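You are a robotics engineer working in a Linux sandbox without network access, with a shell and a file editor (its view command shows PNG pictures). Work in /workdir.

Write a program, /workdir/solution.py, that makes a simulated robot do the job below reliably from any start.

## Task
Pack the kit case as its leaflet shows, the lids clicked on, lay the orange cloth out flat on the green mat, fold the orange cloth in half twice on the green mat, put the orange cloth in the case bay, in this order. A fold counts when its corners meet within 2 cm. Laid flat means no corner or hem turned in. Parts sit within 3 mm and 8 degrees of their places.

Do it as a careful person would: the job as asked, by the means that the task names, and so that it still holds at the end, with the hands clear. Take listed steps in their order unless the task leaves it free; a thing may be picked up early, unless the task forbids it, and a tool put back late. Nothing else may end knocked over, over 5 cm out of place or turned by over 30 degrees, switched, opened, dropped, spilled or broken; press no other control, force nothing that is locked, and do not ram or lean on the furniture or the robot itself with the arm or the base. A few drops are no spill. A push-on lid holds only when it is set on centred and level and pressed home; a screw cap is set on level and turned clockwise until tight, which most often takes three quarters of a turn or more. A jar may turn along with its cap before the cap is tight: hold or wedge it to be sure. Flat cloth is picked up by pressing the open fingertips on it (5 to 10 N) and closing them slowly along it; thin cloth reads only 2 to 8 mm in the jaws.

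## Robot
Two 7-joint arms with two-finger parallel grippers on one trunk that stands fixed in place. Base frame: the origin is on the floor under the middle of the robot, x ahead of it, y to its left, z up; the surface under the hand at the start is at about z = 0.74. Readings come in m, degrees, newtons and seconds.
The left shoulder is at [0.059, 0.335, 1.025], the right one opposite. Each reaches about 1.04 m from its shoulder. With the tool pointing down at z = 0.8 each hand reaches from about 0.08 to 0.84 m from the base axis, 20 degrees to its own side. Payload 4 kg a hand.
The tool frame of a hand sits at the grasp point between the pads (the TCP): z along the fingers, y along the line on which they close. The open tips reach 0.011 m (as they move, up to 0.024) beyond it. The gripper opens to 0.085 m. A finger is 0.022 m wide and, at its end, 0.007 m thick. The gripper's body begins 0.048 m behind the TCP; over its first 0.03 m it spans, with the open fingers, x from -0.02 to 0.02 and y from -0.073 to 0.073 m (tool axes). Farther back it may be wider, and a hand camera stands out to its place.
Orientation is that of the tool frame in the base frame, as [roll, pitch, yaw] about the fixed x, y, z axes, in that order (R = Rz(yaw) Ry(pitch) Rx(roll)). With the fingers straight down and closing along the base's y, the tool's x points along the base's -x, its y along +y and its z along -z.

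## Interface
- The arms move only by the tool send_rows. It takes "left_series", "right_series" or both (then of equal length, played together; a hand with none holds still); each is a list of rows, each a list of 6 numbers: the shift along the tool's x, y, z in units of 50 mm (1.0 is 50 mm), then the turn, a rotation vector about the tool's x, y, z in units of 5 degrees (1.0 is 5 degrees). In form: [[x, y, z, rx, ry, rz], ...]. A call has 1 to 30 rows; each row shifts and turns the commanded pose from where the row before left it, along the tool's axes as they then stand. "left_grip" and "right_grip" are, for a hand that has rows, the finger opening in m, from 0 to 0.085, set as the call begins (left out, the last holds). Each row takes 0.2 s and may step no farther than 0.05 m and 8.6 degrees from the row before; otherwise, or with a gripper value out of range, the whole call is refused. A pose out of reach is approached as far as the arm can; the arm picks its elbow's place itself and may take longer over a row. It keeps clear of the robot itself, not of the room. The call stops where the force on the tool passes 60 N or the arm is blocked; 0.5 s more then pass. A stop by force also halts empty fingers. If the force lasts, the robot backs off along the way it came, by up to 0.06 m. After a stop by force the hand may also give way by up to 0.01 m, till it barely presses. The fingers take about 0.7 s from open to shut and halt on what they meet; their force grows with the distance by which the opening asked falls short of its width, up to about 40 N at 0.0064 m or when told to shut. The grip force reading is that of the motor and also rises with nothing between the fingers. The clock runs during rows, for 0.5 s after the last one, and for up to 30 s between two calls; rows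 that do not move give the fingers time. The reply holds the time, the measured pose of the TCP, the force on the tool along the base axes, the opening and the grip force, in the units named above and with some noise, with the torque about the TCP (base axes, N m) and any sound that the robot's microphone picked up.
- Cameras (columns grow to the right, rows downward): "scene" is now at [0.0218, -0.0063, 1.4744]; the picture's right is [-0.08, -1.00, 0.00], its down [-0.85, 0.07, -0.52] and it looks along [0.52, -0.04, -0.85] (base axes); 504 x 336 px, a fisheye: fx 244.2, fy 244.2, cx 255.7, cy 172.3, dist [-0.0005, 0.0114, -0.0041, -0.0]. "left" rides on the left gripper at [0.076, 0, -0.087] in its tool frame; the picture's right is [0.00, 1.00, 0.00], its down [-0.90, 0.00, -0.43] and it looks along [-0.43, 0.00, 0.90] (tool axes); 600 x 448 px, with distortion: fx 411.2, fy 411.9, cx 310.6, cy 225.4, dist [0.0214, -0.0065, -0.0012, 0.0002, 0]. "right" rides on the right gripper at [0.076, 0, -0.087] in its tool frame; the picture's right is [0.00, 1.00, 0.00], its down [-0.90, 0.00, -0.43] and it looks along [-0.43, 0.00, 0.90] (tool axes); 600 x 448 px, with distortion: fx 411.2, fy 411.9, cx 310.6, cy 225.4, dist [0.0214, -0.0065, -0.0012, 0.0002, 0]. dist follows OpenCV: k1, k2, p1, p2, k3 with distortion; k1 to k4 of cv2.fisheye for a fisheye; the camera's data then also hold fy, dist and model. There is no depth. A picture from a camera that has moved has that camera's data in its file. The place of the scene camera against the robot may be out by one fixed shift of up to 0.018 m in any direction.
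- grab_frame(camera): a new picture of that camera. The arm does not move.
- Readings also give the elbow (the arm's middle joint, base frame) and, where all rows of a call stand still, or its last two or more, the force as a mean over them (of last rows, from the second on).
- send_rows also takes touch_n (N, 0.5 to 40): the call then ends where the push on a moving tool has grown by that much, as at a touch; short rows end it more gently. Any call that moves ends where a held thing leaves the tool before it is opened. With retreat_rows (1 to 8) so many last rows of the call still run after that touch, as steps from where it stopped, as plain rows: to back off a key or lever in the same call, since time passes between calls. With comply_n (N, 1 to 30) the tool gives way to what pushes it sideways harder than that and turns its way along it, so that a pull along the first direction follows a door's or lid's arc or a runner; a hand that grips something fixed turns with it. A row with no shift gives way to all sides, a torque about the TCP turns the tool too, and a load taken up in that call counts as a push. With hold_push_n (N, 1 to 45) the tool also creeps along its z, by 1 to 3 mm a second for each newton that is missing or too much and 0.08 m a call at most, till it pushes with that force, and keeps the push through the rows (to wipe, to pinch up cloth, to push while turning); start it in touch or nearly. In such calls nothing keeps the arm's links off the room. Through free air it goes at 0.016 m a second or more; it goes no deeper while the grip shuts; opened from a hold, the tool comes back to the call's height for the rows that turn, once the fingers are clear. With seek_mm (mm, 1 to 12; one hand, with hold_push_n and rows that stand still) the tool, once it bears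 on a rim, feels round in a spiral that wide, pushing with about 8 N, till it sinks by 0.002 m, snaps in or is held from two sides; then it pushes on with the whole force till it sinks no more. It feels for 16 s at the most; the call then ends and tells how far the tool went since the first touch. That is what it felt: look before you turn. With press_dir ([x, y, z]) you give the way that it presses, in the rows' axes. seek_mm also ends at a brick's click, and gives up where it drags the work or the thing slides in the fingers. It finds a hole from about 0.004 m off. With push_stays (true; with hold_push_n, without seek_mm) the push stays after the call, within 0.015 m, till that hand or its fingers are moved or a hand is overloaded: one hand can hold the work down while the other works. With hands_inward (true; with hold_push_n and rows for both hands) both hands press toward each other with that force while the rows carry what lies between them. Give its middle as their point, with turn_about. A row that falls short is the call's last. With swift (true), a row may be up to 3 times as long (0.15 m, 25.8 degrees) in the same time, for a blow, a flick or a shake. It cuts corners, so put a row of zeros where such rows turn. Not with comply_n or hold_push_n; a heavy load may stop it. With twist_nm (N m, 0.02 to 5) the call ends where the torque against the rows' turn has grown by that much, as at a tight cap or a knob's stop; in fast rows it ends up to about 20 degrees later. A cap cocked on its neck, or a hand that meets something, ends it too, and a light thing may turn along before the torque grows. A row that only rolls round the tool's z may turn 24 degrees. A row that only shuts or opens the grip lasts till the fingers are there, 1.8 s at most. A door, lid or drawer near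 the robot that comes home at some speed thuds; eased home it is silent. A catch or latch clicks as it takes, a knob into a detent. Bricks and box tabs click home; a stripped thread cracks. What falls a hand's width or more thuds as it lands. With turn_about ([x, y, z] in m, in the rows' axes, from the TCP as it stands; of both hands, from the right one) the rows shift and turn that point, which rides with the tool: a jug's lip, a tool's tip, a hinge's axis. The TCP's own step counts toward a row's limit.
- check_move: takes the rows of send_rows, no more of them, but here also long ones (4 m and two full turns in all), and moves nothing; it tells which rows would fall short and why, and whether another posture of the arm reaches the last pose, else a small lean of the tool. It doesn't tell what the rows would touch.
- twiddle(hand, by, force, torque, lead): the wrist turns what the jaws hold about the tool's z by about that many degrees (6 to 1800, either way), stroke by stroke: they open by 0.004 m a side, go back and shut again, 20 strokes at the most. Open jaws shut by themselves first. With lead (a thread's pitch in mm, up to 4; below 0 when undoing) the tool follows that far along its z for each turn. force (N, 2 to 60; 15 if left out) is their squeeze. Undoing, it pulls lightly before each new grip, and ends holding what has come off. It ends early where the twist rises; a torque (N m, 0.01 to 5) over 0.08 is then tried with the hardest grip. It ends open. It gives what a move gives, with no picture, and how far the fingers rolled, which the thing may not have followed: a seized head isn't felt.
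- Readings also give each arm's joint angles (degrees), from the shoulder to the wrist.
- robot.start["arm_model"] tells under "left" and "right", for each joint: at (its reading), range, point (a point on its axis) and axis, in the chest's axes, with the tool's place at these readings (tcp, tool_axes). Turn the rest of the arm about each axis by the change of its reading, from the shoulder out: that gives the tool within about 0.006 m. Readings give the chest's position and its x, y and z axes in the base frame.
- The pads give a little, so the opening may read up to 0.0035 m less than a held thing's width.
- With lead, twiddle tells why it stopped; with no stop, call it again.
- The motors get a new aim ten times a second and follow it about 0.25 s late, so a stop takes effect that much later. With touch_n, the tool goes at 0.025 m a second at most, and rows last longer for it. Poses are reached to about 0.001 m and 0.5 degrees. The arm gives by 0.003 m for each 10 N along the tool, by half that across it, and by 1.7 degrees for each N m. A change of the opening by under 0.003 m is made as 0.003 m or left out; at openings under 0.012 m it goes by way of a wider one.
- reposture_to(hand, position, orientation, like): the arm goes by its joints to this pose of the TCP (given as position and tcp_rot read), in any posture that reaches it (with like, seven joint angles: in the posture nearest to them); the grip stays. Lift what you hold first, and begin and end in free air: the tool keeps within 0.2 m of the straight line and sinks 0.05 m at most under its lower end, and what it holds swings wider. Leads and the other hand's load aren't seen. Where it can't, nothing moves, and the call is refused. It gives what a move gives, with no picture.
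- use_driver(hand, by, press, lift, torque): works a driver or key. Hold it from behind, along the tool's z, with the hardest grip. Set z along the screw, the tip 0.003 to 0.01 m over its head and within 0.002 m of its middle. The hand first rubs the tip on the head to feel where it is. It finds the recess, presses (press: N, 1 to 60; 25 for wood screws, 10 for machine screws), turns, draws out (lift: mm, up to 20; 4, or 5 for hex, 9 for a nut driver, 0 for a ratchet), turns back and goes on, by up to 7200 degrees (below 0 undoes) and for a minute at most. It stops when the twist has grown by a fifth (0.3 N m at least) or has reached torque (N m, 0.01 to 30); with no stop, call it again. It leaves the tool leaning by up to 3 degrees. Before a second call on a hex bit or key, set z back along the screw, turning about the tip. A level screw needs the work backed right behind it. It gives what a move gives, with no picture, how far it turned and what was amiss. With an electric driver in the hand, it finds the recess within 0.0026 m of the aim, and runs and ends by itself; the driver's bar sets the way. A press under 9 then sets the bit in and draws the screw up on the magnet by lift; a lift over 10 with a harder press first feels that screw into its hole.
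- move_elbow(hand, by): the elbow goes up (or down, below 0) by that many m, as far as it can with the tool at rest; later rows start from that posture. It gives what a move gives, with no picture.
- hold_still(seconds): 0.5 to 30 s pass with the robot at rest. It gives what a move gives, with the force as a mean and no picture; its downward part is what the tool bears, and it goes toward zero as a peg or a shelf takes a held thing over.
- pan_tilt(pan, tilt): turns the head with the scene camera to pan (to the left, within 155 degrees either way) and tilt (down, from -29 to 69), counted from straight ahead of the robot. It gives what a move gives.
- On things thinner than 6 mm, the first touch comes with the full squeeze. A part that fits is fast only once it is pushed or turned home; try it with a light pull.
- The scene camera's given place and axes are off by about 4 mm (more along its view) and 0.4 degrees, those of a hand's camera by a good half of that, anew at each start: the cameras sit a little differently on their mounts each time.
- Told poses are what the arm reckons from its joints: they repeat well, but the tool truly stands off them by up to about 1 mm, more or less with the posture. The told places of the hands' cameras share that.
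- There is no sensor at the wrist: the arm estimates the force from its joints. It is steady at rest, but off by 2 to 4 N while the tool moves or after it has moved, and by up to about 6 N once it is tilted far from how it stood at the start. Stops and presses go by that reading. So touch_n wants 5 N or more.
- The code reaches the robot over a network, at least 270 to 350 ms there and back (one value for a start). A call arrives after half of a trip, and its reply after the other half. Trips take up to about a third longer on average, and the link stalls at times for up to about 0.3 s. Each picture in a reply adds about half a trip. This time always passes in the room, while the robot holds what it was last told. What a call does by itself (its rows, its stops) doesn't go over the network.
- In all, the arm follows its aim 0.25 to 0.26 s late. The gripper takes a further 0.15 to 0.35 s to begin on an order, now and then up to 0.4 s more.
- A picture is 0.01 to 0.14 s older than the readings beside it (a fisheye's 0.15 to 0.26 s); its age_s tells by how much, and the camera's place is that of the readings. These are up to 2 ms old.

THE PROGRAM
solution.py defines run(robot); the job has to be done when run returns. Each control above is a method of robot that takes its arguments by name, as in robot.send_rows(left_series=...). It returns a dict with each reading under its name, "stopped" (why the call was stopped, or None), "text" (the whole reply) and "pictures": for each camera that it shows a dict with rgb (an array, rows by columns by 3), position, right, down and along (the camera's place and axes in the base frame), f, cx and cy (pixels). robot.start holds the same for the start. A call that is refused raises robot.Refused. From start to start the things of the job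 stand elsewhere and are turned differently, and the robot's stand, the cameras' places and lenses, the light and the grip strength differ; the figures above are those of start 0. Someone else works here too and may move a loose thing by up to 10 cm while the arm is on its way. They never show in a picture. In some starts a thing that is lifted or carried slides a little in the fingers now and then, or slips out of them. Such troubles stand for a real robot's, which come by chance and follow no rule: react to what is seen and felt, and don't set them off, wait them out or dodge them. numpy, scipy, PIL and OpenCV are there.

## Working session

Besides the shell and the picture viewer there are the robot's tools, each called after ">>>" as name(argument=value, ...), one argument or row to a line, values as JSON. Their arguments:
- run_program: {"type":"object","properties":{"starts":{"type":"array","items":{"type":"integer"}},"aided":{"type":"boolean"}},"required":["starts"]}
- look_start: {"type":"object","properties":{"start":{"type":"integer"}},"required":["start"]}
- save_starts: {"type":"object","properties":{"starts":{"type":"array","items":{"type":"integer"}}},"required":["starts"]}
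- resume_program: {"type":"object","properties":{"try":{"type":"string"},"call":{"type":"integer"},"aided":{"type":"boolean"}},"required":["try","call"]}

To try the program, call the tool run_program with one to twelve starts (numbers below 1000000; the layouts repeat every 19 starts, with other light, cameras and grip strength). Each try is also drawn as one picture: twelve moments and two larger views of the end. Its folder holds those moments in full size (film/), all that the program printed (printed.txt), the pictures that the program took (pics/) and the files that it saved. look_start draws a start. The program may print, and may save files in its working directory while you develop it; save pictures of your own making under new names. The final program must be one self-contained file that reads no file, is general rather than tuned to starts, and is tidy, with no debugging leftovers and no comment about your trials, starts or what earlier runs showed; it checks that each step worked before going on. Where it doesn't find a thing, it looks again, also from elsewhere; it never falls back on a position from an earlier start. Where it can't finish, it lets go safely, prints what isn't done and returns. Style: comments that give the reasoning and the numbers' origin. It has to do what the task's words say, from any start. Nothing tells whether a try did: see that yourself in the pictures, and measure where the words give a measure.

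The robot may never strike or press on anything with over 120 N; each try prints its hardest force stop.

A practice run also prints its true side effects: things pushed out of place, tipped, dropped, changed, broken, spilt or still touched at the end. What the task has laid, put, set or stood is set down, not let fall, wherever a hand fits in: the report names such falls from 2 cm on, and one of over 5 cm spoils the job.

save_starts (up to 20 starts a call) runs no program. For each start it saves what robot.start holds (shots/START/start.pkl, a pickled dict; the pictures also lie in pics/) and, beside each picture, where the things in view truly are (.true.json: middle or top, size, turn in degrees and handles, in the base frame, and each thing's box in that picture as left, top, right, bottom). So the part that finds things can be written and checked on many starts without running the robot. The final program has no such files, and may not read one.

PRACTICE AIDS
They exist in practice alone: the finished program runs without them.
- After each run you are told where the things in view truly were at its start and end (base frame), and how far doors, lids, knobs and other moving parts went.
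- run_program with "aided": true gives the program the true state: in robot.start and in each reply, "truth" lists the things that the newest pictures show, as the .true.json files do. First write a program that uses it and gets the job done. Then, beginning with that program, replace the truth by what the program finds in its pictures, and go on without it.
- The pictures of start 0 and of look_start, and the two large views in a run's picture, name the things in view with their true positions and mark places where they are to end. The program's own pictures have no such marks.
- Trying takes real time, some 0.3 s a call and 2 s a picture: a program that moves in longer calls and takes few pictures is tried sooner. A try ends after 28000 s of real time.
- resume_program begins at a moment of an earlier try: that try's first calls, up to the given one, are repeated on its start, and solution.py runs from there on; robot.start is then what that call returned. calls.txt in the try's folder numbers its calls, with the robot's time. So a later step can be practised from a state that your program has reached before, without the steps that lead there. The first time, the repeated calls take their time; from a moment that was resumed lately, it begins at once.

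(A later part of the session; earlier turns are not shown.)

```bash
mkdir -p /workdir/src; cd /workdir/src; cat > 00_head.py <<'EOF'
"""Pack the kit case, then lay the cloth flat, fold it twice and stow it in the case's bay.

Lengths are in metres, angles in degrees, all in the base frame.  The sizes of the things are
those of this kit and this cloth; where they are is always taken from the pictures.
"""
import itertools

import cv2
import numpy as np
from scipy.optimize import least_squares
from scipy.spatial.transform import Rotation

TABLE = 0.74                                # height of the bench and of the thin mat on it
HANDS = ('left', 'right')
SIDE = {'left': 1, 'right': -1}


class Trouble(Exception):
    """A step did not go as meant; whoever catches this looks again and repeats it."""


def vec(*values):
    return np.array(values, float)


def norm(v):
    return np.linalg.norm(v, axis=-1)


def unit(v):
    return v / max(norm(v), 1e-9)


def heading(angle):
    return vec(np.cos(np.radians(angle)), np.sin(np.radians(angle)))


def bearing(v):
    return np.degrees(np.arctan2(v[1], v[0]))


def wrap(angle, period=360):
    return (angle + period / 2) % period - period / 2


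def turned(points, angle):
    c, s = heading(angle)
    return np.asarray(points) @ np.array([[c, s], [-s, c]])


def at_height(points, z):
    points = np.asarray(points, float)
    return np.concatenate([points, np.broadcast_to(z, points.shape[:-1])[..., None]], -1)


def circle(radius, count=36):
    return radius * heading(np.arange(count) * 360 / count).T


EOF
cat > 10_motion.py <<'EOF'
# ---------------------------------------------------------------------------------- motion
# A pose is (x, y, z, yaw, lean x, lean y).  x, y, z is the end of the shut fingers.  The hand
# camera stands out toward yaw + 180 and the jaws close along yaw + 90.  The lean tips the
# fingers from straight down toward that horizontal direction, by its length in degrees.

TIP = 0.024                                 # the shut fingertips beyond the TCP
WRIST = 0.3335                              # fingertips to wrist centre, from the arm model
ARM = 0.715                                 # shoulder to wrist: 0.735 stretched, less a margin
SHOULDER = {hand: vec(0.059, 0.335 * SIDE[hand], 1.025) for hand in HANDS}
FINGERS_DOWN = np.diag([-1.0, 1.0, -1.0])
WIDE = 0.085
ROW_TIME = 0.2
ELBOW_UP = [0, 15, 0, 90, 0, 70, 0]         # the posture with every roll joint in mid-range


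def pose(xy, z, yaw, lean=(0, 0)):
    return vec(xy[0], xy[1], z, yaw, lean[0], lean[1])


def shifted(p, xy=(0, 0), z=0.0):
    return p + vec(xy[0], xy[1], z, 0, 0, 0)


def tool_frame(p):
    """The TCP's place and axes at a pose."""
    turn = Rotation.from_rotvec([p[5], -p[4], 0], degrees=True) \
        * Rotation.from_euler('z', p[3], degrees=True)
    axes = turn.as_matrix() @ FINGERS_DOWN
    return p[:3] - TIP * axes[:, 2], axes


def stretch_of(hand, p):
    return norm(p[:3] - WRIST * tool_frame(p)[1][:, 2] - SHOULDER[hand])


def reachable(hand, p, along=None):
    """The pose, leant away from the shoulder (or along a given line) till the arm gets there."""
    p = p.copy()
    away = unit((p[:3] - SHOULDER[hand])[:2])
    if along is not None:
        away = along * np.sign(along @ away)
    for _ in range(100):
        if stretch_of(hand, p) <= ARM:
            break
        p[4:] += 0.5 * away
    return p


def yaw_room(hand, p):
    """Degrees left before the last joint ends, which it does with the camera under the forearm."""
    middle = 180 * SIDE[hand] + bearing(p[:3] - SHOULDER[hand])
    return 170 - abs(p[3] - middle)


class Arms:
    """Moves the hands through poses.  Rows are worked out from the pose last read."""

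    def __init__(self, robot):
        self.robot = robot
        self.readings = dict(robot.start)
        self.yaw = {hand: 0.0 for hand in HANDS}

    def frame(self, hand):
        turn = Rotation.from_euler('xyz', self.readings[hand + '_tcp_rot'], degrees=True)
        return vec(*self.readings[hand + '_position']), turn.as_matrix()

    def pose(self, hand):
        tcp, axes = self.frame(hand)
        lean = unit(axes[:2, 2]) * np.degrees(np.arccos(np.clip(-axes[2, 2], -1, 1)))
        upright = Rotation.from_rotvec([-lean[1], lean[0], 0], degrees=True).as_matrix() @ axes
        yaw = self.yaw[hand] + wrap(bearing(-upright[:, 0]) - self.yaw[hand])
        return vec(*(tcp + TIP * axes[:, 2]), yaw, *lean)

    def width(self, hand):
        return self.readings[hand + '_grip_width']

    def push(self, hand):
        return vec(*self.readings[hand + '_contact_force'])

    def call(self, control, **arguments):
        try:
            reply = getattr(self.robot, control)(**arguments)
        except self.robot.Refused as refusal:
            raise Trouble(f'{control} was refused: {refusal}') from refusal
        self.readings.update(reply)
        return reply

    def play(self, paths, grips=None, **options):
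        """One row per pose.  Any stop but the touch that was asked for is trouble."""
        series = {}
        for hand, path in paths.items():
            frames = [self.frame(hand)] + [tool_frame(p) for p in path]
            series[hand] = [
                [*(axes.T @ (next_tcp - tcp) / 0.05).round(6).tolist(),
                 *(Rotation.from_matrix(axes.T @ next_axes).as_rotvec(degrees=True) / 5)
                 .round(6).tolist()]
                for (tcp, axes), (next_tcp, next_axes) in zip(frames, frames[1:])]
        opening = {hand + '_grip': float(width) for hand, width in (grips or {}).items()}
        count = len(path)
        for first in range(0, count, 20):       # 20 rows turn less than half way round
            rows = {hand + '_series': series[hand][first:first + 20] for hand in paths}
            reply = self.call('send_rows', **rows, **opening, **options)
            opening = {}
            for hand in paths:
                self.yaw[hand] = self.pose(hand)[3]
            if reply['stopped']:
                if 'touch_n' in options and 'as much as was asked' in reply['stopped']:
                    return reply
                raise Trouble(reply['stopped'])
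            if 'out of reach' in reply['text']:
                raise Trouble('a hand fell short of its pose')
        return reply

    def move(self, targets, grips=None, speed=0.2, settle=0, **options):
        """Straight to the targets, at 8 degrees a row at most; then so many still rows."""
        starts = {hand: self.pose(hand) for hand in targets}
        count = 1
        for hand, target in targets.items():
            step = target - starts[hand]
            travel = norm(step[:3]) + TIP * np.radians(norm(step[4:]))
            count = max(count, travel / (speed * ROW_TIME), (abs(step[3]) + norm(step[4:])) / 8)
        shares = [*np.linspace(0, 1, int(np.ceil(count)) + 1)[1:], *[1] * settle]
        paths = {hand: [starts[hand] + share * (targets[hand] - starts[hand]) for share in shares]
                 for hand in targets}
        return self.play(paths, grips, **options)

    def go(self, hand, target, grip=None, **options):
        return self.move({hand: target}, None if grip is None else {hand: grip}, **options)

    def hold(self, grips, rows=1, **options):
        """Set the fingers with the hands standing still."""
        return self.play({hand: [self.pose(hand)] * rows for hand in grips}, grips, **options)

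    def rise(self, hands, z, **options):
        """Straight up to a height, if not there yet."""
        poses = {hand: self.pose(hand) for hand in hands}
        targets = {hand: reachable(hand, shifted(p, z=z - p[2]))
                   for hand, p in poses.items() if p[2] < z - 0.002}
        if targets:
            self.move(targets, **options)

    @staticmethod
    def rest(hand):
        """Beside the work, high above it and out of the other arm's way."""
        return pose((0.40, 0.40 * SIDE[hand]), 1.0, 180 * SIDE[hand])

    def park(self, hands):
        self.rise(hands, 0.88)
        self.move({hand: self.rest(hand) for hand in hands}, {hand: WIDE for hand in hands})

    def unwind(self, hand):
        """To the resting pose by the joints, which also puts the elbow in its best place."""
        tcp, _ = tool_frame(self.rest(hand))
        self.call('reposture_to', hand=hand, position=tcp.tolist(), orientation=[180, 0, 0],
                  like=ELBOW_UP)
        self.yaw[hand] = 180.0 * SIDE[hand]


EOF
cat > ../dev/hook.py <<'EOF'


# ---- development hook (never in the final program)
import time as _t
_out=open('log.txt','w',buffering=1); _t0=_t.time(); TRUTH={}; _n=[0]
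def say(*a): print(*a,file=_out)
_KNOWN=['clock','chest position','chest axes','head pan, tilt']+[h+'_'+k for h in HANDS for k in['position','tcp_rot','contact_force','moment','grip_width','finger_force','joint angles','elbow','mean force']]+['stops so far']
_call=Arms.call
def _logged(self,control,**a):
    try: r=_call(self,control,**a)
    except Trouble as e: say('REFUSED',e); raise
    _n[0]+=1
    for t in r.get('truth',[]) or []: TRUTH[t['name']]=t
    if control=='grab_frame':
        t=TRUTH.get('orange cloth'); say(_n[0],'pic',a['camera'],*((t['own_corners'],t['lies_open'],t['top_z']) if t else ())); return r
    extra=[l[:220] for l in r['text'].split('\n') if l.split(':')[0] not in _KNOWN and 'allow a turn' not in l]
    opt={k:v for k,v in a.items() if 'series' not in k and 'grip' not in k and k not in('position','orientation','like')}
    for h in HANDS:
        if h+'_series' in a or a.get('hand')==h:
            p=self.pose(h); say(_n[0],h[0],*['%.4f'%v for v in p[:3]],*['%.0f'%v for v in p[3:]],'F',*r[h+'_contact_force'],'w',r[h+'_grip_width'],r[h+'_finger_force'],'q',*[int(v) for v in r[h+'_joint angles']],'t',r['clock'],round(_t.time()-_t0),opt or '',extra or ''); extra=None
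    return r
Arms.call=_logged
EOF
cat > ../dev/y1.py <<'EOF'
def run(robot):
    A=Arms(robot)
    pic=lambda c:A.call('grab_frame',camera=c)
    for h in HANDS: A.unwind(h)
    A.call('pan_tilt',pan=0,tilt=55); pic('scene')
    mat=vec(*TRUTH['green mat']['top'])[:2]; case=vec(*TRUTH['kit case']['centre'])[:2]
    for h in ('right','left'):
        s=SIDE[h]; c=mat+vec(-0.14,0.08*s)
        for p in (pose(mat-vec(.06,0),1.06,180*s,(25,0)),pose(c,0.93,180*s),pose(c,0.87,90*s),pose(c,0.87,260*s)):
            A.go(h,reachable(h,p),settle=1); pic(h)
        if h=='right': A.park([h])
    h='left'
    for d in ((-0.10,-0.12),(-0.10,0.06)):
        A.go(h,reachable(h,pose(case+d,1.06,180,(25,0))),settle=1); pic(h)
    A.go(h,reachable(h,pose(case+(-0.2,0),0.9,180,(25,0))),settle=1); pic(h)
    for y in (0.05,-0.05):
        A.go(h,pose(case+(-0.089,y),0.85,90),settle=1); pic(h)
    for n in ('dark pusher','red parts pot','yellow parts pot','blue pot lid'):
        A.go(h,reachable(h,pose(TRUTH[n]['centre'],0.84,150)),grip=0.07,settle=1); pic(h)
    import json; json.dump(TRUTH,open('truth.json','w'))
EOF
cat 00_head.py 10_motion.py ../dev/hook.py ../dev/y1.py > ../solution.py
```

```text
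(no output)
```

>>> run_program(
  starts=[1,3,6,10],
  aided=true,
)

```text
start 1: the program ran to its end; ended at 87 s after 42 calls; force stops 0; side effects: none; picture: runs/022_start1/film.png
truly, at the start (base frame, m): red parts pot middle [0.459, 0.236, 0.761], turned -97.0 degrees; yellow parts pot middle [0.521, 0.317, 0.761], turned -104.0 degrees; blue parts pot middle [0.539, -0.135, 0.761], turned 137.0 degrees; dark pusher middle [0.54, 0.172, 0.768], turned 139.0 degrees; red pot lid middle [0.592, 0.362, 0.748], turned -6.0 degrees; yellow pot lid middle [0.474, 0.123, 0.748], turned -111.0 degrees; blue pot lid middle [0.44, 0.338, 0.748], turned -35.0 degrees; orange cloth middle [0.678, -0.09, 0.762], its own corners [[0.574, -0.075, 0.741], [0.667, -0.187, 0.741], [0.689, -0.153, 0.741], [0.717, 0.017, 0.741]], 26% lying open; green mat top [0.635, -0.165, 0.74], turned -90.0 degrees; case bay top [0.721, 0.2, 0.746], turned -90.0 degrees; black lock pack middle [0.595, 0.47, 0.748], turned -86.0 degrees; kit case middle [0.695, 0.2, 0.755], turned -90.0 degrees; red lock pack middle [0.705, 0.47, 0.748], turned -93.0 degrees
truly, at the end (base frame, m): red parts pot middle [0.459, 0.236, 0.761], turned -97.0 degrees; yellow parts pot middle [0.521, 0.317, 0.761], turned -104.0 degrees; blue parts pot middle [0.539, -0.135, 0.761], turned 137.0 degrees; dark pusher middle [0.54, 0.172, 0.768], turned 139.0 degrees; red pot lid middle [0.592, 0.362, 0.748], turned -6.0 degrees; yellow pot lid middle [0.474, 0.123, 0.748], turned -111.0 degrees; blue pot lid middle [0.44, 0.338, 0.748], turned -35.0 degrees; orange cloth middle [0.678, -0.09, 0.762], its own corners [[0.574, -0.075, 0.741], [0.667, -0.187, 0.741], [0.689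, -0.153, 0.741], [0.717, 0.017, 0.741]], 26% lying open; green mat top [0.635, -0.165, 0.74], turned -90.0 degrees; case bay top [0.721, 0.2, 0.746], turned -90.0 degrees; kit case middle [0.695, 0.2, 0.755], turned -90.0 degrees; brown mailer right inner wall middle [0.655, 0.571, 0.741], turned to 0.0 degrees (shut 90.0, open 0.0); brown mailer right front ear middle [0.568, 0.65, 0.741], turned to -0.0 degrees (shut 90.0, open 0.0); brown mailer right outer wall middle [0.655, 0.64, 0.741], turned to -0.0 degrees (shut 90.0, open 0.0); blue lock pack middle [0.815, 0.47, 0.748], turned -88.0 degrees
truly, parts that move: brown mailer right front ear turns from 90 (shut) to 0 (open) degrees: -0 at the start, -0 to -0 on the way, -0 at the end; brown mailer right inner wall turns from 90 (shut) to 0 (open) degrees: 0 at the start, 0 to 0 on the way, 0 at the end; brown mailer right wall top turns from 90 (shut) to 0 (open) degrees: 0 at the start, 0 to 0 on the way, 0 at the end; brown mailer right outer wall turns from 90 (shut) to 0 (open) degrees: -0 at the start, -0 to -0 on the way, -0 at the end

start 3: the program ran to its end; ended at 84 s after 42 calls; force stops 0; side effects: none; picture: runs/022_start3/film.png
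truly, at the start (base frame, m): red parts pot middle [0.339, 0.167, 0.761], turned -70.0 degrees; yellow parts pot middle [0.43, 0.379, 0.761], turned 84.0 degrees; blue parts pot middle [0.43, 0.289, 0.761], turned -102.0 degrees; dark pusher middle [0.52, -0.052, 0.768], turned -13.0 degrees; red pot lid middle [0.346, 0.335, 0.748], turned -114.0 degrees; yellow pot lid middle [0.427, 0.042, 0.748], turned -30.0 degrees; blue pot lid middle [0.421, 0.156, 0.748], turned -41.0 degrees; orange cloth middle [0.583, -0.162, 0.761], its own corners [[0.492, -0.139, 0.741], [0.574, -0.257, 0.741], [0.565, -0.243, 0.743], [0.627, -0.074, 0.741]], 24% lying open; green mat top [0.535, -0.115, 0.74], turned -90.0 degrees; case bay top [0.621, 0.25, 0.746], turned -90.0 degrees; kit case middle [0.595, 0.25, 0.755], turned -90.0 degrees; black lock pack middle [0.495, 0.52, 0.748], turned -86.0 degrees; red lock pack middle [0.605, 0.52, 0.748], turned -93.0 degrees; blue lock pack middle [0.715, 0.52, 0.748], turned -88.0 degrees; brown mailer right inner wall middle [0.555, 0.621, 0.741], turned to 0.0 degrees (shut 90.0, open 0.0); brown mailer right wall top middle [0.555, 0.655, 0.741], turned to 0.0 degrees (shut 90.0, open 0.0)
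truly, at the end (base frame, m): red parts pot middle [0.339, 0.167, 0.761], turned -70.0 degrees; yellow parts pot middle [0.43, 0.379, 0.761], turned 84.0 degrees; blue parts pot middle [0.43, 0.289, 0.761], turned -102.0 degrees; dark pusher middle [0.52, -0.052, 0.768], turned -13.0 degrees; red pot lid middle [0.346, 0.335, 0.748], turned -114.0 degrees; yellow pot lid middle [0.427, 0.042, 0.748], turned -30.0 degrees; blue pot lid middle [0.421, 0.156, 0.748], turned -41.0 degrees; orange cloth middle [0.583, -0.162, 0.761], its own corners [[0.492, -0.139, 0.741], [0.574, -0.257, 0.741], [0.565, -0.243, 0.743], [0.627, -0.074, 0.741]], 24% lying open; green mat top [0.535, -0.115, 0.74], turned -90.0 degrees; kit case middle [0.595, 0.25, 0.755], turned -90.0 degrees; clear case lid middle [0.65, -0.472, 0.751], turned -90.0 degrees; black lock pack middle [0.495, 0.52, 0.748], turned -86.0 degrees; red lock pack middle [0.605, 0.52, 0.748], turned -93.0 degrees
truly, parts that move: brown mailer right inner wall turns from 90 (shut) to 0 (open) degrees: 0 at the start, 0 to 0 on the way, 0 at the end; brown mailer right wall top turns from 90 (shut) to 0 (open) degrees: 0 at the start, 0 to 0 on the way, 0 at the end; brown mailer right front ear turns from 90 (shut) to 0 (open) degrees: -0 at the start, -0 to -0 on the way, -0 at the end; brown mailer right outer wall turns from 90 (shut) to 0 (open) degrees: -0 at the start, -0 to -0 on the way, -0 at the end

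start 6: the program crashed; ended at 17 s after 4 calls; force stops 0; side effects: none; picture: runs/022_start6/film.png
truly, at the start (base frame, m): red parts pot middle [0.398, 0.006, 0.761], turned -145.0 degrees; yellow parts pot middle [0.391, 0.237, 0.761], turned 176.0 degrees; blue parts pot middle [0.344, 0.091, 0.761], turned 164.0 degrees; dark pusher middle [0.392, 0.162, 0.768], turned -1.0 degrees; red pot lid middle [0.389, -0.186, 0.748], turned -10.0 degrees; yellow pot lid middle [0.321, 0.017, 0.748], turned 40.0 degrees; blue pot lid middle [0.491, -0.167, 0.748], turned -27.0 degrees; orange cloth middle [0.637, -0.227, 0.763], its own corners [[0.562, -0.205, 0.741], [0.634, -0.327, 0.742], [0.649, -0.297, 0.746], [0.637, -0.131, 0.741]], 23% lying open; green mat top [0.535, -0.265, 0.74], turned -90.0 degrees; case bay top [0.621, 0.1, 0.746], turned -90.0 degrees; kit case middle [0.595, 0.1, 0.755], turned -90.0 degrees; black lock pack middle [0.495, 0.37, 0.748], turned -86.0 degrees; red lock pack middle [0.605, 0.37, 0.748], turned -93.0 degrees
truly, at the end (base frame, m): red parts pot middle [0.398, 0.006, 0.761], turned -145.0 degrees; yellow parts pot middle [0.391, 0.237, 0.761], turned 176.0 degrees; blue parts pot middle [0.344, 0.091, 0.761], turned 164.0 degrees; dark pusher middle [0.392, 0.162, 0.768], turned -1.0 degrees; red pot lid middle [0.389, -0.186, 0.748], turned -10.0 degrees; yellow pot lid middle [0.321, 0.017, 0.748], turned 40.0 degrees; blue pot lid middle [0.491, -0.167, 0.748], turned -27.0 degrees; orange cloth middle [0.637, -0.227, 0.763], its own corners [[0.562, -0.205, 0.741], [0.634, -0.327, 0.742], [0.649, -0.297, 0.746], [0.637, -0.131, 0.741]], 23% lying open; green mat top [0.535,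 -0.265, 0.74], turned -90.0 degrees; case bay top [0.621, 0.1, 0.746], turned -90.0 degrees; black lock pack middle [0.495, 0.37, 0.748], turned -86.0 degrees; brown mailer right front ear middle [0.468, 0.55, 0.741], turned to -0.0 degrees (shut 90.0, open 0.0); brown mailer right inner wall middle [0.555, 0.471, 0.741], turned to 0.0 degrees (shut 90.0, open 0.0); red lock pack middle [0.605, 0.37, 0.748], turned -93.0 degrees; brown mailer right outer wall middle [0.555, 0.54, 0.741], turned to -0.0 degrees (shut 90.0, open 0.0); brown mailer front wall middle [0.467, 0.66, 0.741], turned to 0.0 degrees (shut 90.0, open 0.0)
truly, parts that move: brown mailer right front ear turns from 90 (shut) to 0 (open) degrees: -0 at the start, -0 to -0 on the way, -0 at the end; brown mailer right inner wall turns from 90 (shut) to 0 (open) degrees: 0 at the start, 0 to 0 on the way, 0 at the end; brown mailer right wall top turns from 90 (shut) to 0 (open) degrees: 0 at the start, 0 to 0 on the way, 0 at the end; brown mailer right outer wall turns from 90 (shut) to 0 (open) degrees: -0 at the start, -0 to -0 on the way, -0 at the end; brown mailer front wall turns from 90 (shut) to 0 (open) degrees: 0 at the start, 0 to 0 on the way, 0 at the end
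Traceback (most recent call last):
  File "solution.py", line 245, in run
    mat=vec(*TRUTH['green mat']['top'])[:2]; case=vec(*TRUTH['kit case']['centre'])[:2]
                                                       ~~~~~^^^^^^^^^^^^
KeyError: 'kit case'

start 10: the program ran to its end; ended at 84 s after 42 calls; force stops 0; side effects: none; picture: runs/022_start10/film.png
truly, at the start (base frame, m): red parts pot middle [0.501, 0.344, 0.761], turned 167.0 degrees; yellow parts pot middle [0.581, 0.328, 0.761], turned -54.0 degrees; blue parts pot middle [0.531, 0.121, 0.761], turned 151.0 degrees; dark pusher middle [0.574, 0.45, 0.768], turned 124.0 degrees; red pot lid middle [0.501, 0.418, 0.748], turned 157.0 degrees; yellow pot lid middle [0.497, 0.251, 0.748], turned 17.0 degrees; blue pot lid middle [0.651, 0.46, 0.748], turned -105.0 degrees; orange cloth middle [0.694, -0.091, 0.763], its own corners [[0.611, -0.086, 0.741], [0.68, -0.179, 0.742], [0.699, -0.135, 0.758], [0.721, 0.024, 0.741]], 24% lying open; green mat top [0.685, -0.065, 0.74], turned -90.0 degrees; case bay top [0.771, 0.3, 0.746], turned -90.0 degrees; kit case middle [0.745, 0.3, 0.755], turned -90.0 degrees; black lock pack middle [0.645, 0.57, 0.748], turned -86.0 degrees
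truly, at the end (base frame, m): red parts pot middle [0.501, 0.344, 0.761], turned 167.0 degrees; yellow parts pot middle [0.581, 0.328, 0.761], turned -54.0 degrees; blue parts pot middle [0.531, 0.121, 0.761], turned 151.0 degrees; dark pusher middle [0.574, 0.45, 0.768], turned 124.0 degrees; red pot lid middle [0.501, 0.418, 0.748], turned 157.0 degrees; yellow pot lid middle [0.497, 0.251, 0.748], turned 17.0 degrees; blue pot lid middle [0.651, 0.46, 0.748], turned -105.0 degrees; orange cloth middle [0.694, -0.091, 0.763], its own corners [[0.611, -0.086, 0.741], [0.68, -0.179, 0.742], [0.699, -0.135, 0.758], [0.721, 0.024, 0.741]], 24% lying open; green mat top [0.685, -0.065, 0.74], turned -90.0 degrees; case bay top [0.771, 0.3, 0.746], turned -90.0 degrees; black lock pack middle [0.645, 0.57, 0.748], turned -86.0 degrees; red lock pack middle [0.755, 0.57, 0.748], turned -93.0 degrees; kit case middle [0.745, 0.3, 0.755], turned -90.0 degrees; brown mailer right inner wall middle [0.705, 0.671, 0.741], turned to 0.0 degrees (shut 90.0, open 0.0); blue lock pack middle [0.865, 0.57, 0.748], turned -88.0 degrees; brown mailer right outer wall middle [0.705, 0.74, 0.741], turned to -0.0 degrees (shut 90.0, open 0.0)
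truly, parts that move: brown mailer right inner wall turns from 90 (shut) to 0 (open) degrees: 0 at the start, 0 to 0 on the way, 0 at the end; brown mailer right outer wall turns from 90 (shut) to 0 (open) degrees: -0 at the start, -0 to -0 on the way, -0 at the end; brown mailer right front ear turns from 90 (shut) to 0 (open) degrees: -0 at the start, -0 to -0 on the way, -0 at the end
```

```bash
cd /workdir; ls; ls src dev runs
```

```text
dev
pics
runs
shots
solution.py
src
start0
v
dev:
heaps.py
hook.py
kin.py
lib0.py
lib1.py
lib2.py
mont.py
show.sh
vw.py
x0.py
x1.py
x10.py
x11.py
x12.py
x13.py
x14.py
x15.py
x16.py
x2.py
x3.py
x4.py
x5.py
x6.py
x7.py
x8.py
x9.py
y1.py

runs:
002_start0
003_start0
003_start2
003_start4
003_start9
004_start0
004_start2
005_start0
005_start2
006_start0
006_start4
006_start5
007_start5
008_start5
009_start5
010_start5
011_start5
012_start5
013_start5
014_start5
015_start5
016_start5
017_start5
018_start5
019_start5
020_start5
021_start5
022_start1
022_start10
022_start3
022_start6

src:
00_head.py
10_motion.py
```

```bash
cd /workdir; cat src/00_head.py src/10_motion.py dev/hook.py dev/y1.py
```

```text
"""Pack the kit case, then lay the cloth flat, fold it twice and stow it in the case's bay.

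Lengths are in metres, angles in degrees, all in the base frame.  The sizes of the things are
those of this kit and this cloth; where they are is always taken from the pictures.
"""
import itertools

import cv2
import numpy as np
from scipy.optimize import least_squares
from scipy.spatial.transform import Rotation

TABLE = 0.74                                # height of the bench and of the thin mat on it
HANDS = ('left', 'right')
SIDE = {'left': 1, 'right': -1}


class Trouble(Exception):
    """A step did not go as meant; whoever catches this looks again and repeats it."""


def vec(*values):
    return np.array(values, float)


def norm(v):
    return np.linalg.norm(v, axis=-1)


def unit(v):
    return v / max(norm(v), 1e-9)


def heading(angle):
    return vec(np.cos(np.radians(angle)), np.sin(np.radians(angle)))


def bearing(v):
    return np.degrees(np.arctan2(v[1], v[0]))


def wrap(angle, period=360):
    return (angle + period / 2) % period - period / 2


def turned(points, angle):
    c, s = heading(angle)
    return np.asarray(points) @ np.array([[c, s], [-s, c]])


def at_height(points, z):
    points = np.asarray(points, float)
    return np.concatenate([points, np.broadcast_to(z, points.shape[:-1])[..., None]], -1)


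def circle(radius, count=36):
    return radius * heading(np.arange(count) * 360 / count).T


# ---------------------------------------------------------------------------------- motion
# A pose is (x, y, z, yaw, lean x, lean y).  x, y, z is the end of the shut fingers.  The hand
# camera stands out toward yaw + 180 and the jaws close along yaw + 90.  The lean tips the
# fingers from straight down toward that horizontal direction, by its length in degrees.

TIP = 0.024                                 # the shut fingertips beyond the TCP
WRIST = 0.3335                              # fingertips to wrist centre, from the arm model
ARM = 0.715                                 # shoulder to wrist: 0.735 stretched, less a margin
SHOULDER = {hand: vec(0.059, 0.335 * SIDE[hand], 1.025) for hand in HANDS}
FINGERS_DOWN = np.diag([-1.0, 1.0, -1.0])
WIDE = 0.085
ROW_TIME = 0.2
ELBOW_UP = [0, 15, 0, 90, 0, 70, 0]         # the posture with every roll joint in mid-range


def pose(xy, z, yaw, lean=(0, 0)):
    return vec(xy[0], xy[1], z, yaw, lean[0], lean[1])


def shifted(p, xy=(0, 0), z=0.0):
    return p + vec(xy[0], xy[1], z, 0, 0, 0)


def tool_frame(p):
    """The TCP's place and axes at a pose."""
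    turn = Rotation.from_rotvec([p[5], -p[4], 0], degrees=True) \
        * Rotation.from_euler('z', p[3], degrees=True)
    axes = turn.as_matrix() @ FINGERS_DOWN
    return p[:3] - TIP * axes[:, 2], axes


def stretch_of(hand, p):
    return norm(p[:3] - WRIST * tool_frame(p)[1][:, 2] - SHOULDER[hand])


def reachable(hand, p, along=None):
    """The pose, leant away from the shoulder (or along a given line) till the arm gets there."""
    p = p.copy()
    away = unit((p[:3] - SHOULDER[hand])[:2])
    if along is not None:
        away = along * np.sign(along @ away)
    for _ in range(100):
        if stretch_of(hand, p) <= ARM:
            break
        p[4:] += 0.5 * away
    return p


def yaw_room(hand, p):
    """Degrees left before the last joint ends, which it does with the camera under the forearm."""
    middle = 180 * SIDE[hand] + bearing(p[:3] - SHOULDER[hand])
    return 170 - abs(p[3] - middle)


class Arms:
    """Moves the hands through poses.  Rows are worked out from the pose last read."""

    def __init__(self, robot):
        self.robot = robot
        self.readings = dict(robot.start)
        self.yaw = {hand: 0.0 for hand in HANDS}

    def frame(self, hand):
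        turn = Rotation.from_euler('xyz', self.readings[hand + '_tcp_rot'], degrees=True)
        return vec(*self.readings[hand + '_position']), turn.as_matrix()

    def pose(self, hand):
        tcp, axes = self.frame(hand)
        lean = unit(axes[:2, 2]) * np.degrees(np.arccos(np.clip(-axes[2, 2], -1, 1)))
        upright = Rotation.from_rotvec([-lean[1], lean[0], 0], degrees=True).as_matrix() @ axes
        yaw = self.yaw[hand] + wrap(bearing(-upright[:, 0]) - self.yaw[hand])
        return vec(*(tcp + TIP * axes[:, 2]), yaw, *lean)

    def width(self, hand):
        return self.readings[hand + '_grip_width']

    def push(self, hand):
        return vec(*self.readings[hand + '_contact_force'])

    def call(self, control, **arguments):
        try:
            reply = getattr(self.robot, control)(**arguments)
        except self.robot.Refused as refusal:
            raise Trouble(f'{control} was refused: {refusal}') from refusal
        self.readings.update(reply)
        return reply

    def play(self, paths, grips=None, **options):
        """One row per pose.  Any stop but the touch that was asked for is trouble."""
        series = {}
        for hand, path in paths.items():
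            frames = [self.frame(hand)] + [tool_frame(p) for p in path]
            series[hand] = [
                [*(axes.T @ (next_tcp - tcp) / 0.05).round(6).tolist(),
                 *(Rotation.from_matrix(axes.T @ next_axes).as_rotvec(degrees=True) / 5)
                 .round(6).tolist()]
                for (tcp, axes), (next_tcp, next_axes) in zip(frames, frames[1:])]
        opening = {hand + '_grip': float(width) for hand, width in (grips or {}).items()}
        count = len(path)
        for first in range(0, count, 20):       # 20 rows turn less than half way round
            rows = {hand + '_series': series[hand][first:first + 20] for hand in paths}
            reply = self.call('send_rows', **rows, **opening, **options)
            opening = {}
            for hand in paths:
                self.yaw[hand] = self.pose(hand)[3]
            if reply['stopped']:
                if 'touch_n' in options and 'as much as was asked' in reply['stopped']:
                    return reply
                raise Trouble(reply['stopped'])
            if 'out of reach' in reply['text']:
                raise Trouble('a hand fell short of its pose')
        return reply

    def move(self, targets, grips=None, speed=0.2, settle=0, **options):
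        """Straight to the targets, at 8 degrees a row at most; then so many still rows."""
        starts = {hand: self.pose(hand) for hand in targets}
        count = 1
        for hand, target in targets.items():
            step = target - starts[hand]
            travel = norm(step[:3]) + TIP * np.radians(norm(step[4:]))
            count = max(count, travel / (speed * ROW_TIME), (abs(step[3]) + norm(step[4:])) / 8)
        shares = [*np.linspace(0, 1, int(np.ceil(count)) + 1)[1:], *[1] * settle]
        paths = {hand: [starts[hand] + share * (targets[hand] - starts[hand]) for share in shares]
                 for hand in targets}
        return self.play(paths, grips, **options)

    def go(self, hand, target, grip=None, **options):
        return self.move({hand: target}, None if grip is None else {hand: grip}, **options)

    def hold(self, grips, rows=1, **options):
        """Set the fingers with the hands standing still."""
        return self.play({hand: [self.pose(hand)] * rows for hand in grips}, grips, **options)

    def rise(self, hands, z, **options):
        """Straight up to a height, if not there yet."""
        poses = {hand: self.pose(hand) for hand in hands}
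        targets = {hand: reachable(hand, shifted(p, z=z - p[2]))
                   for hand, p in poses.items() if p[2] < z - 0.002}
        if targets:
            self.move(targets, **options)

    @staticmethod
    def rest(hand):
        """Beside the work, high above it and out of the other arm's way."""
        return pose((0.40, 0.40 * SIDE[hand]), 1.0, 180 * SIDE[hand])

    def park(self, hands):
        self.rise(hands, 0.88)
        self.move({hand: self.rest(hand) for hand in hands}, {hand: WIDE for hand in hands})

    def unwind(self, hand):
        """To the resting pose by the joints, which also puts the elbow in its best place."""
        tcp, _ = tool_frame(self.rest(hand))
        self.call('reposture_to', hand=hand, position=tcp.tolist(), orientation=[180, 0, 0],
                  like=ELBOW_UP)
        self.yaw[hand] = 180.0 * SIDE[hand]




# ---- development hook (never in the final program)
import time as _t
_out=open('log.txt','w',buffering=1); _t0=_t.time(); TRUTH={}; _n=[0]
def say(*a): print(*a,file=_out)
_KNOWN=['clock','chest position','chest axes','head pan, tilt']+[h+'_'+k for h in HANDS for k in['position','tcp_rot','contact_force','moment','grip_width','finger_force','joint angles','elbow','mean force']]+['stops so far']
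_call=Arms.call
def _logged(self,control,**a):
    try: r=_call(self,control,**a)
    except Trouble as e: say('REFUSED',e); raise
    _n[0]+=1
    for t in r.get('truth',[]) or []: TRUTH[t['name']]=t
    if control=='grab_frame':
        t=TRUTH.get('orange cloth'); say(_n[0],'pic',a['camera'],*((t['own_corners'],t['lies_open'],t['top_z']) if t else ())); return r
    extra=[l[:220] for l in r['text'].split('\n') if l.split(':')[0] not in _KNOWN and 'allow a turn' not in l]
    opt={k:v for k,v in a.items() if 'series' not in k and 'grip' not in k and k not in('position','orientation','like')}
    for h in HANDS:
        if h+'_series' in a or a.get('hand')==h:
            p=self.pose(h); say(_n[0],h[0],*['%.4f'%v for v in p[:3]],*['%.0f'%v for v in p[3:]],'F',*r[h+'_contact_force'],'w',r[h+'_grip_width'],r[h+'_finger_force'],'q',*[int(v) for v in r[h+'_joint angles']],'t',r['clock'],round(_t.time()-_t0),opt or '',extra or ''); extra=None
    return r
Arms.call=_logged
def run(robot):
    A=Arms(robot)
    pic=lambda c:A.call('grab_frame',camera=c)
    for h in HANDS: A.unwind(h)
    A.call('pan_tilt',pan=0,tilt=55); pic('scene')
    mat=vec(*TRUTH['green mat']['top'])[:2]; case=vec(*TRUTH['kit case']['centre'])[:2]
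    for h in ('right','left'):
        s=SIDE[h]; c=mat+vec(-0.14,0.08*s)
        for p in (pose(mat-vec(.06,0),1.06,180*s,(25,0)),pose(c,0.93,180*s),pose(c,0.87,90*s),pose(c,0.87,260*s)):
            A.go(h,reachable(h,p),settle=1); pic(h)
        if h=='right': A.park([h])
    h='left'
    for d in ((-0.10,-0.12),(-0.10,0.06)):
        A.go(h,reachable(h,pose(case+d,1.06,180,(25,0))),settle=1); pic(h)
    A.go(h,reachable(h,pose(case+(-0.2,0),0.9,180,(25,0))),settle=1); pic(h)
    for y in (0.05,-0.05):
        A.go(h,pose(case+(-0.089,y),0.85,90),settle=1); pic(h)
    for n in ('dark pusher','red parts pot','yellow parts pot','blue pot lid'):
        A.go(h,reachable(h,pose(TRUTH[n]['centre'],0.84,150)),grip=0.07,settle=1); pic(h)
    import json; json.dump(TRUTH,open('truth.json','w'))
```

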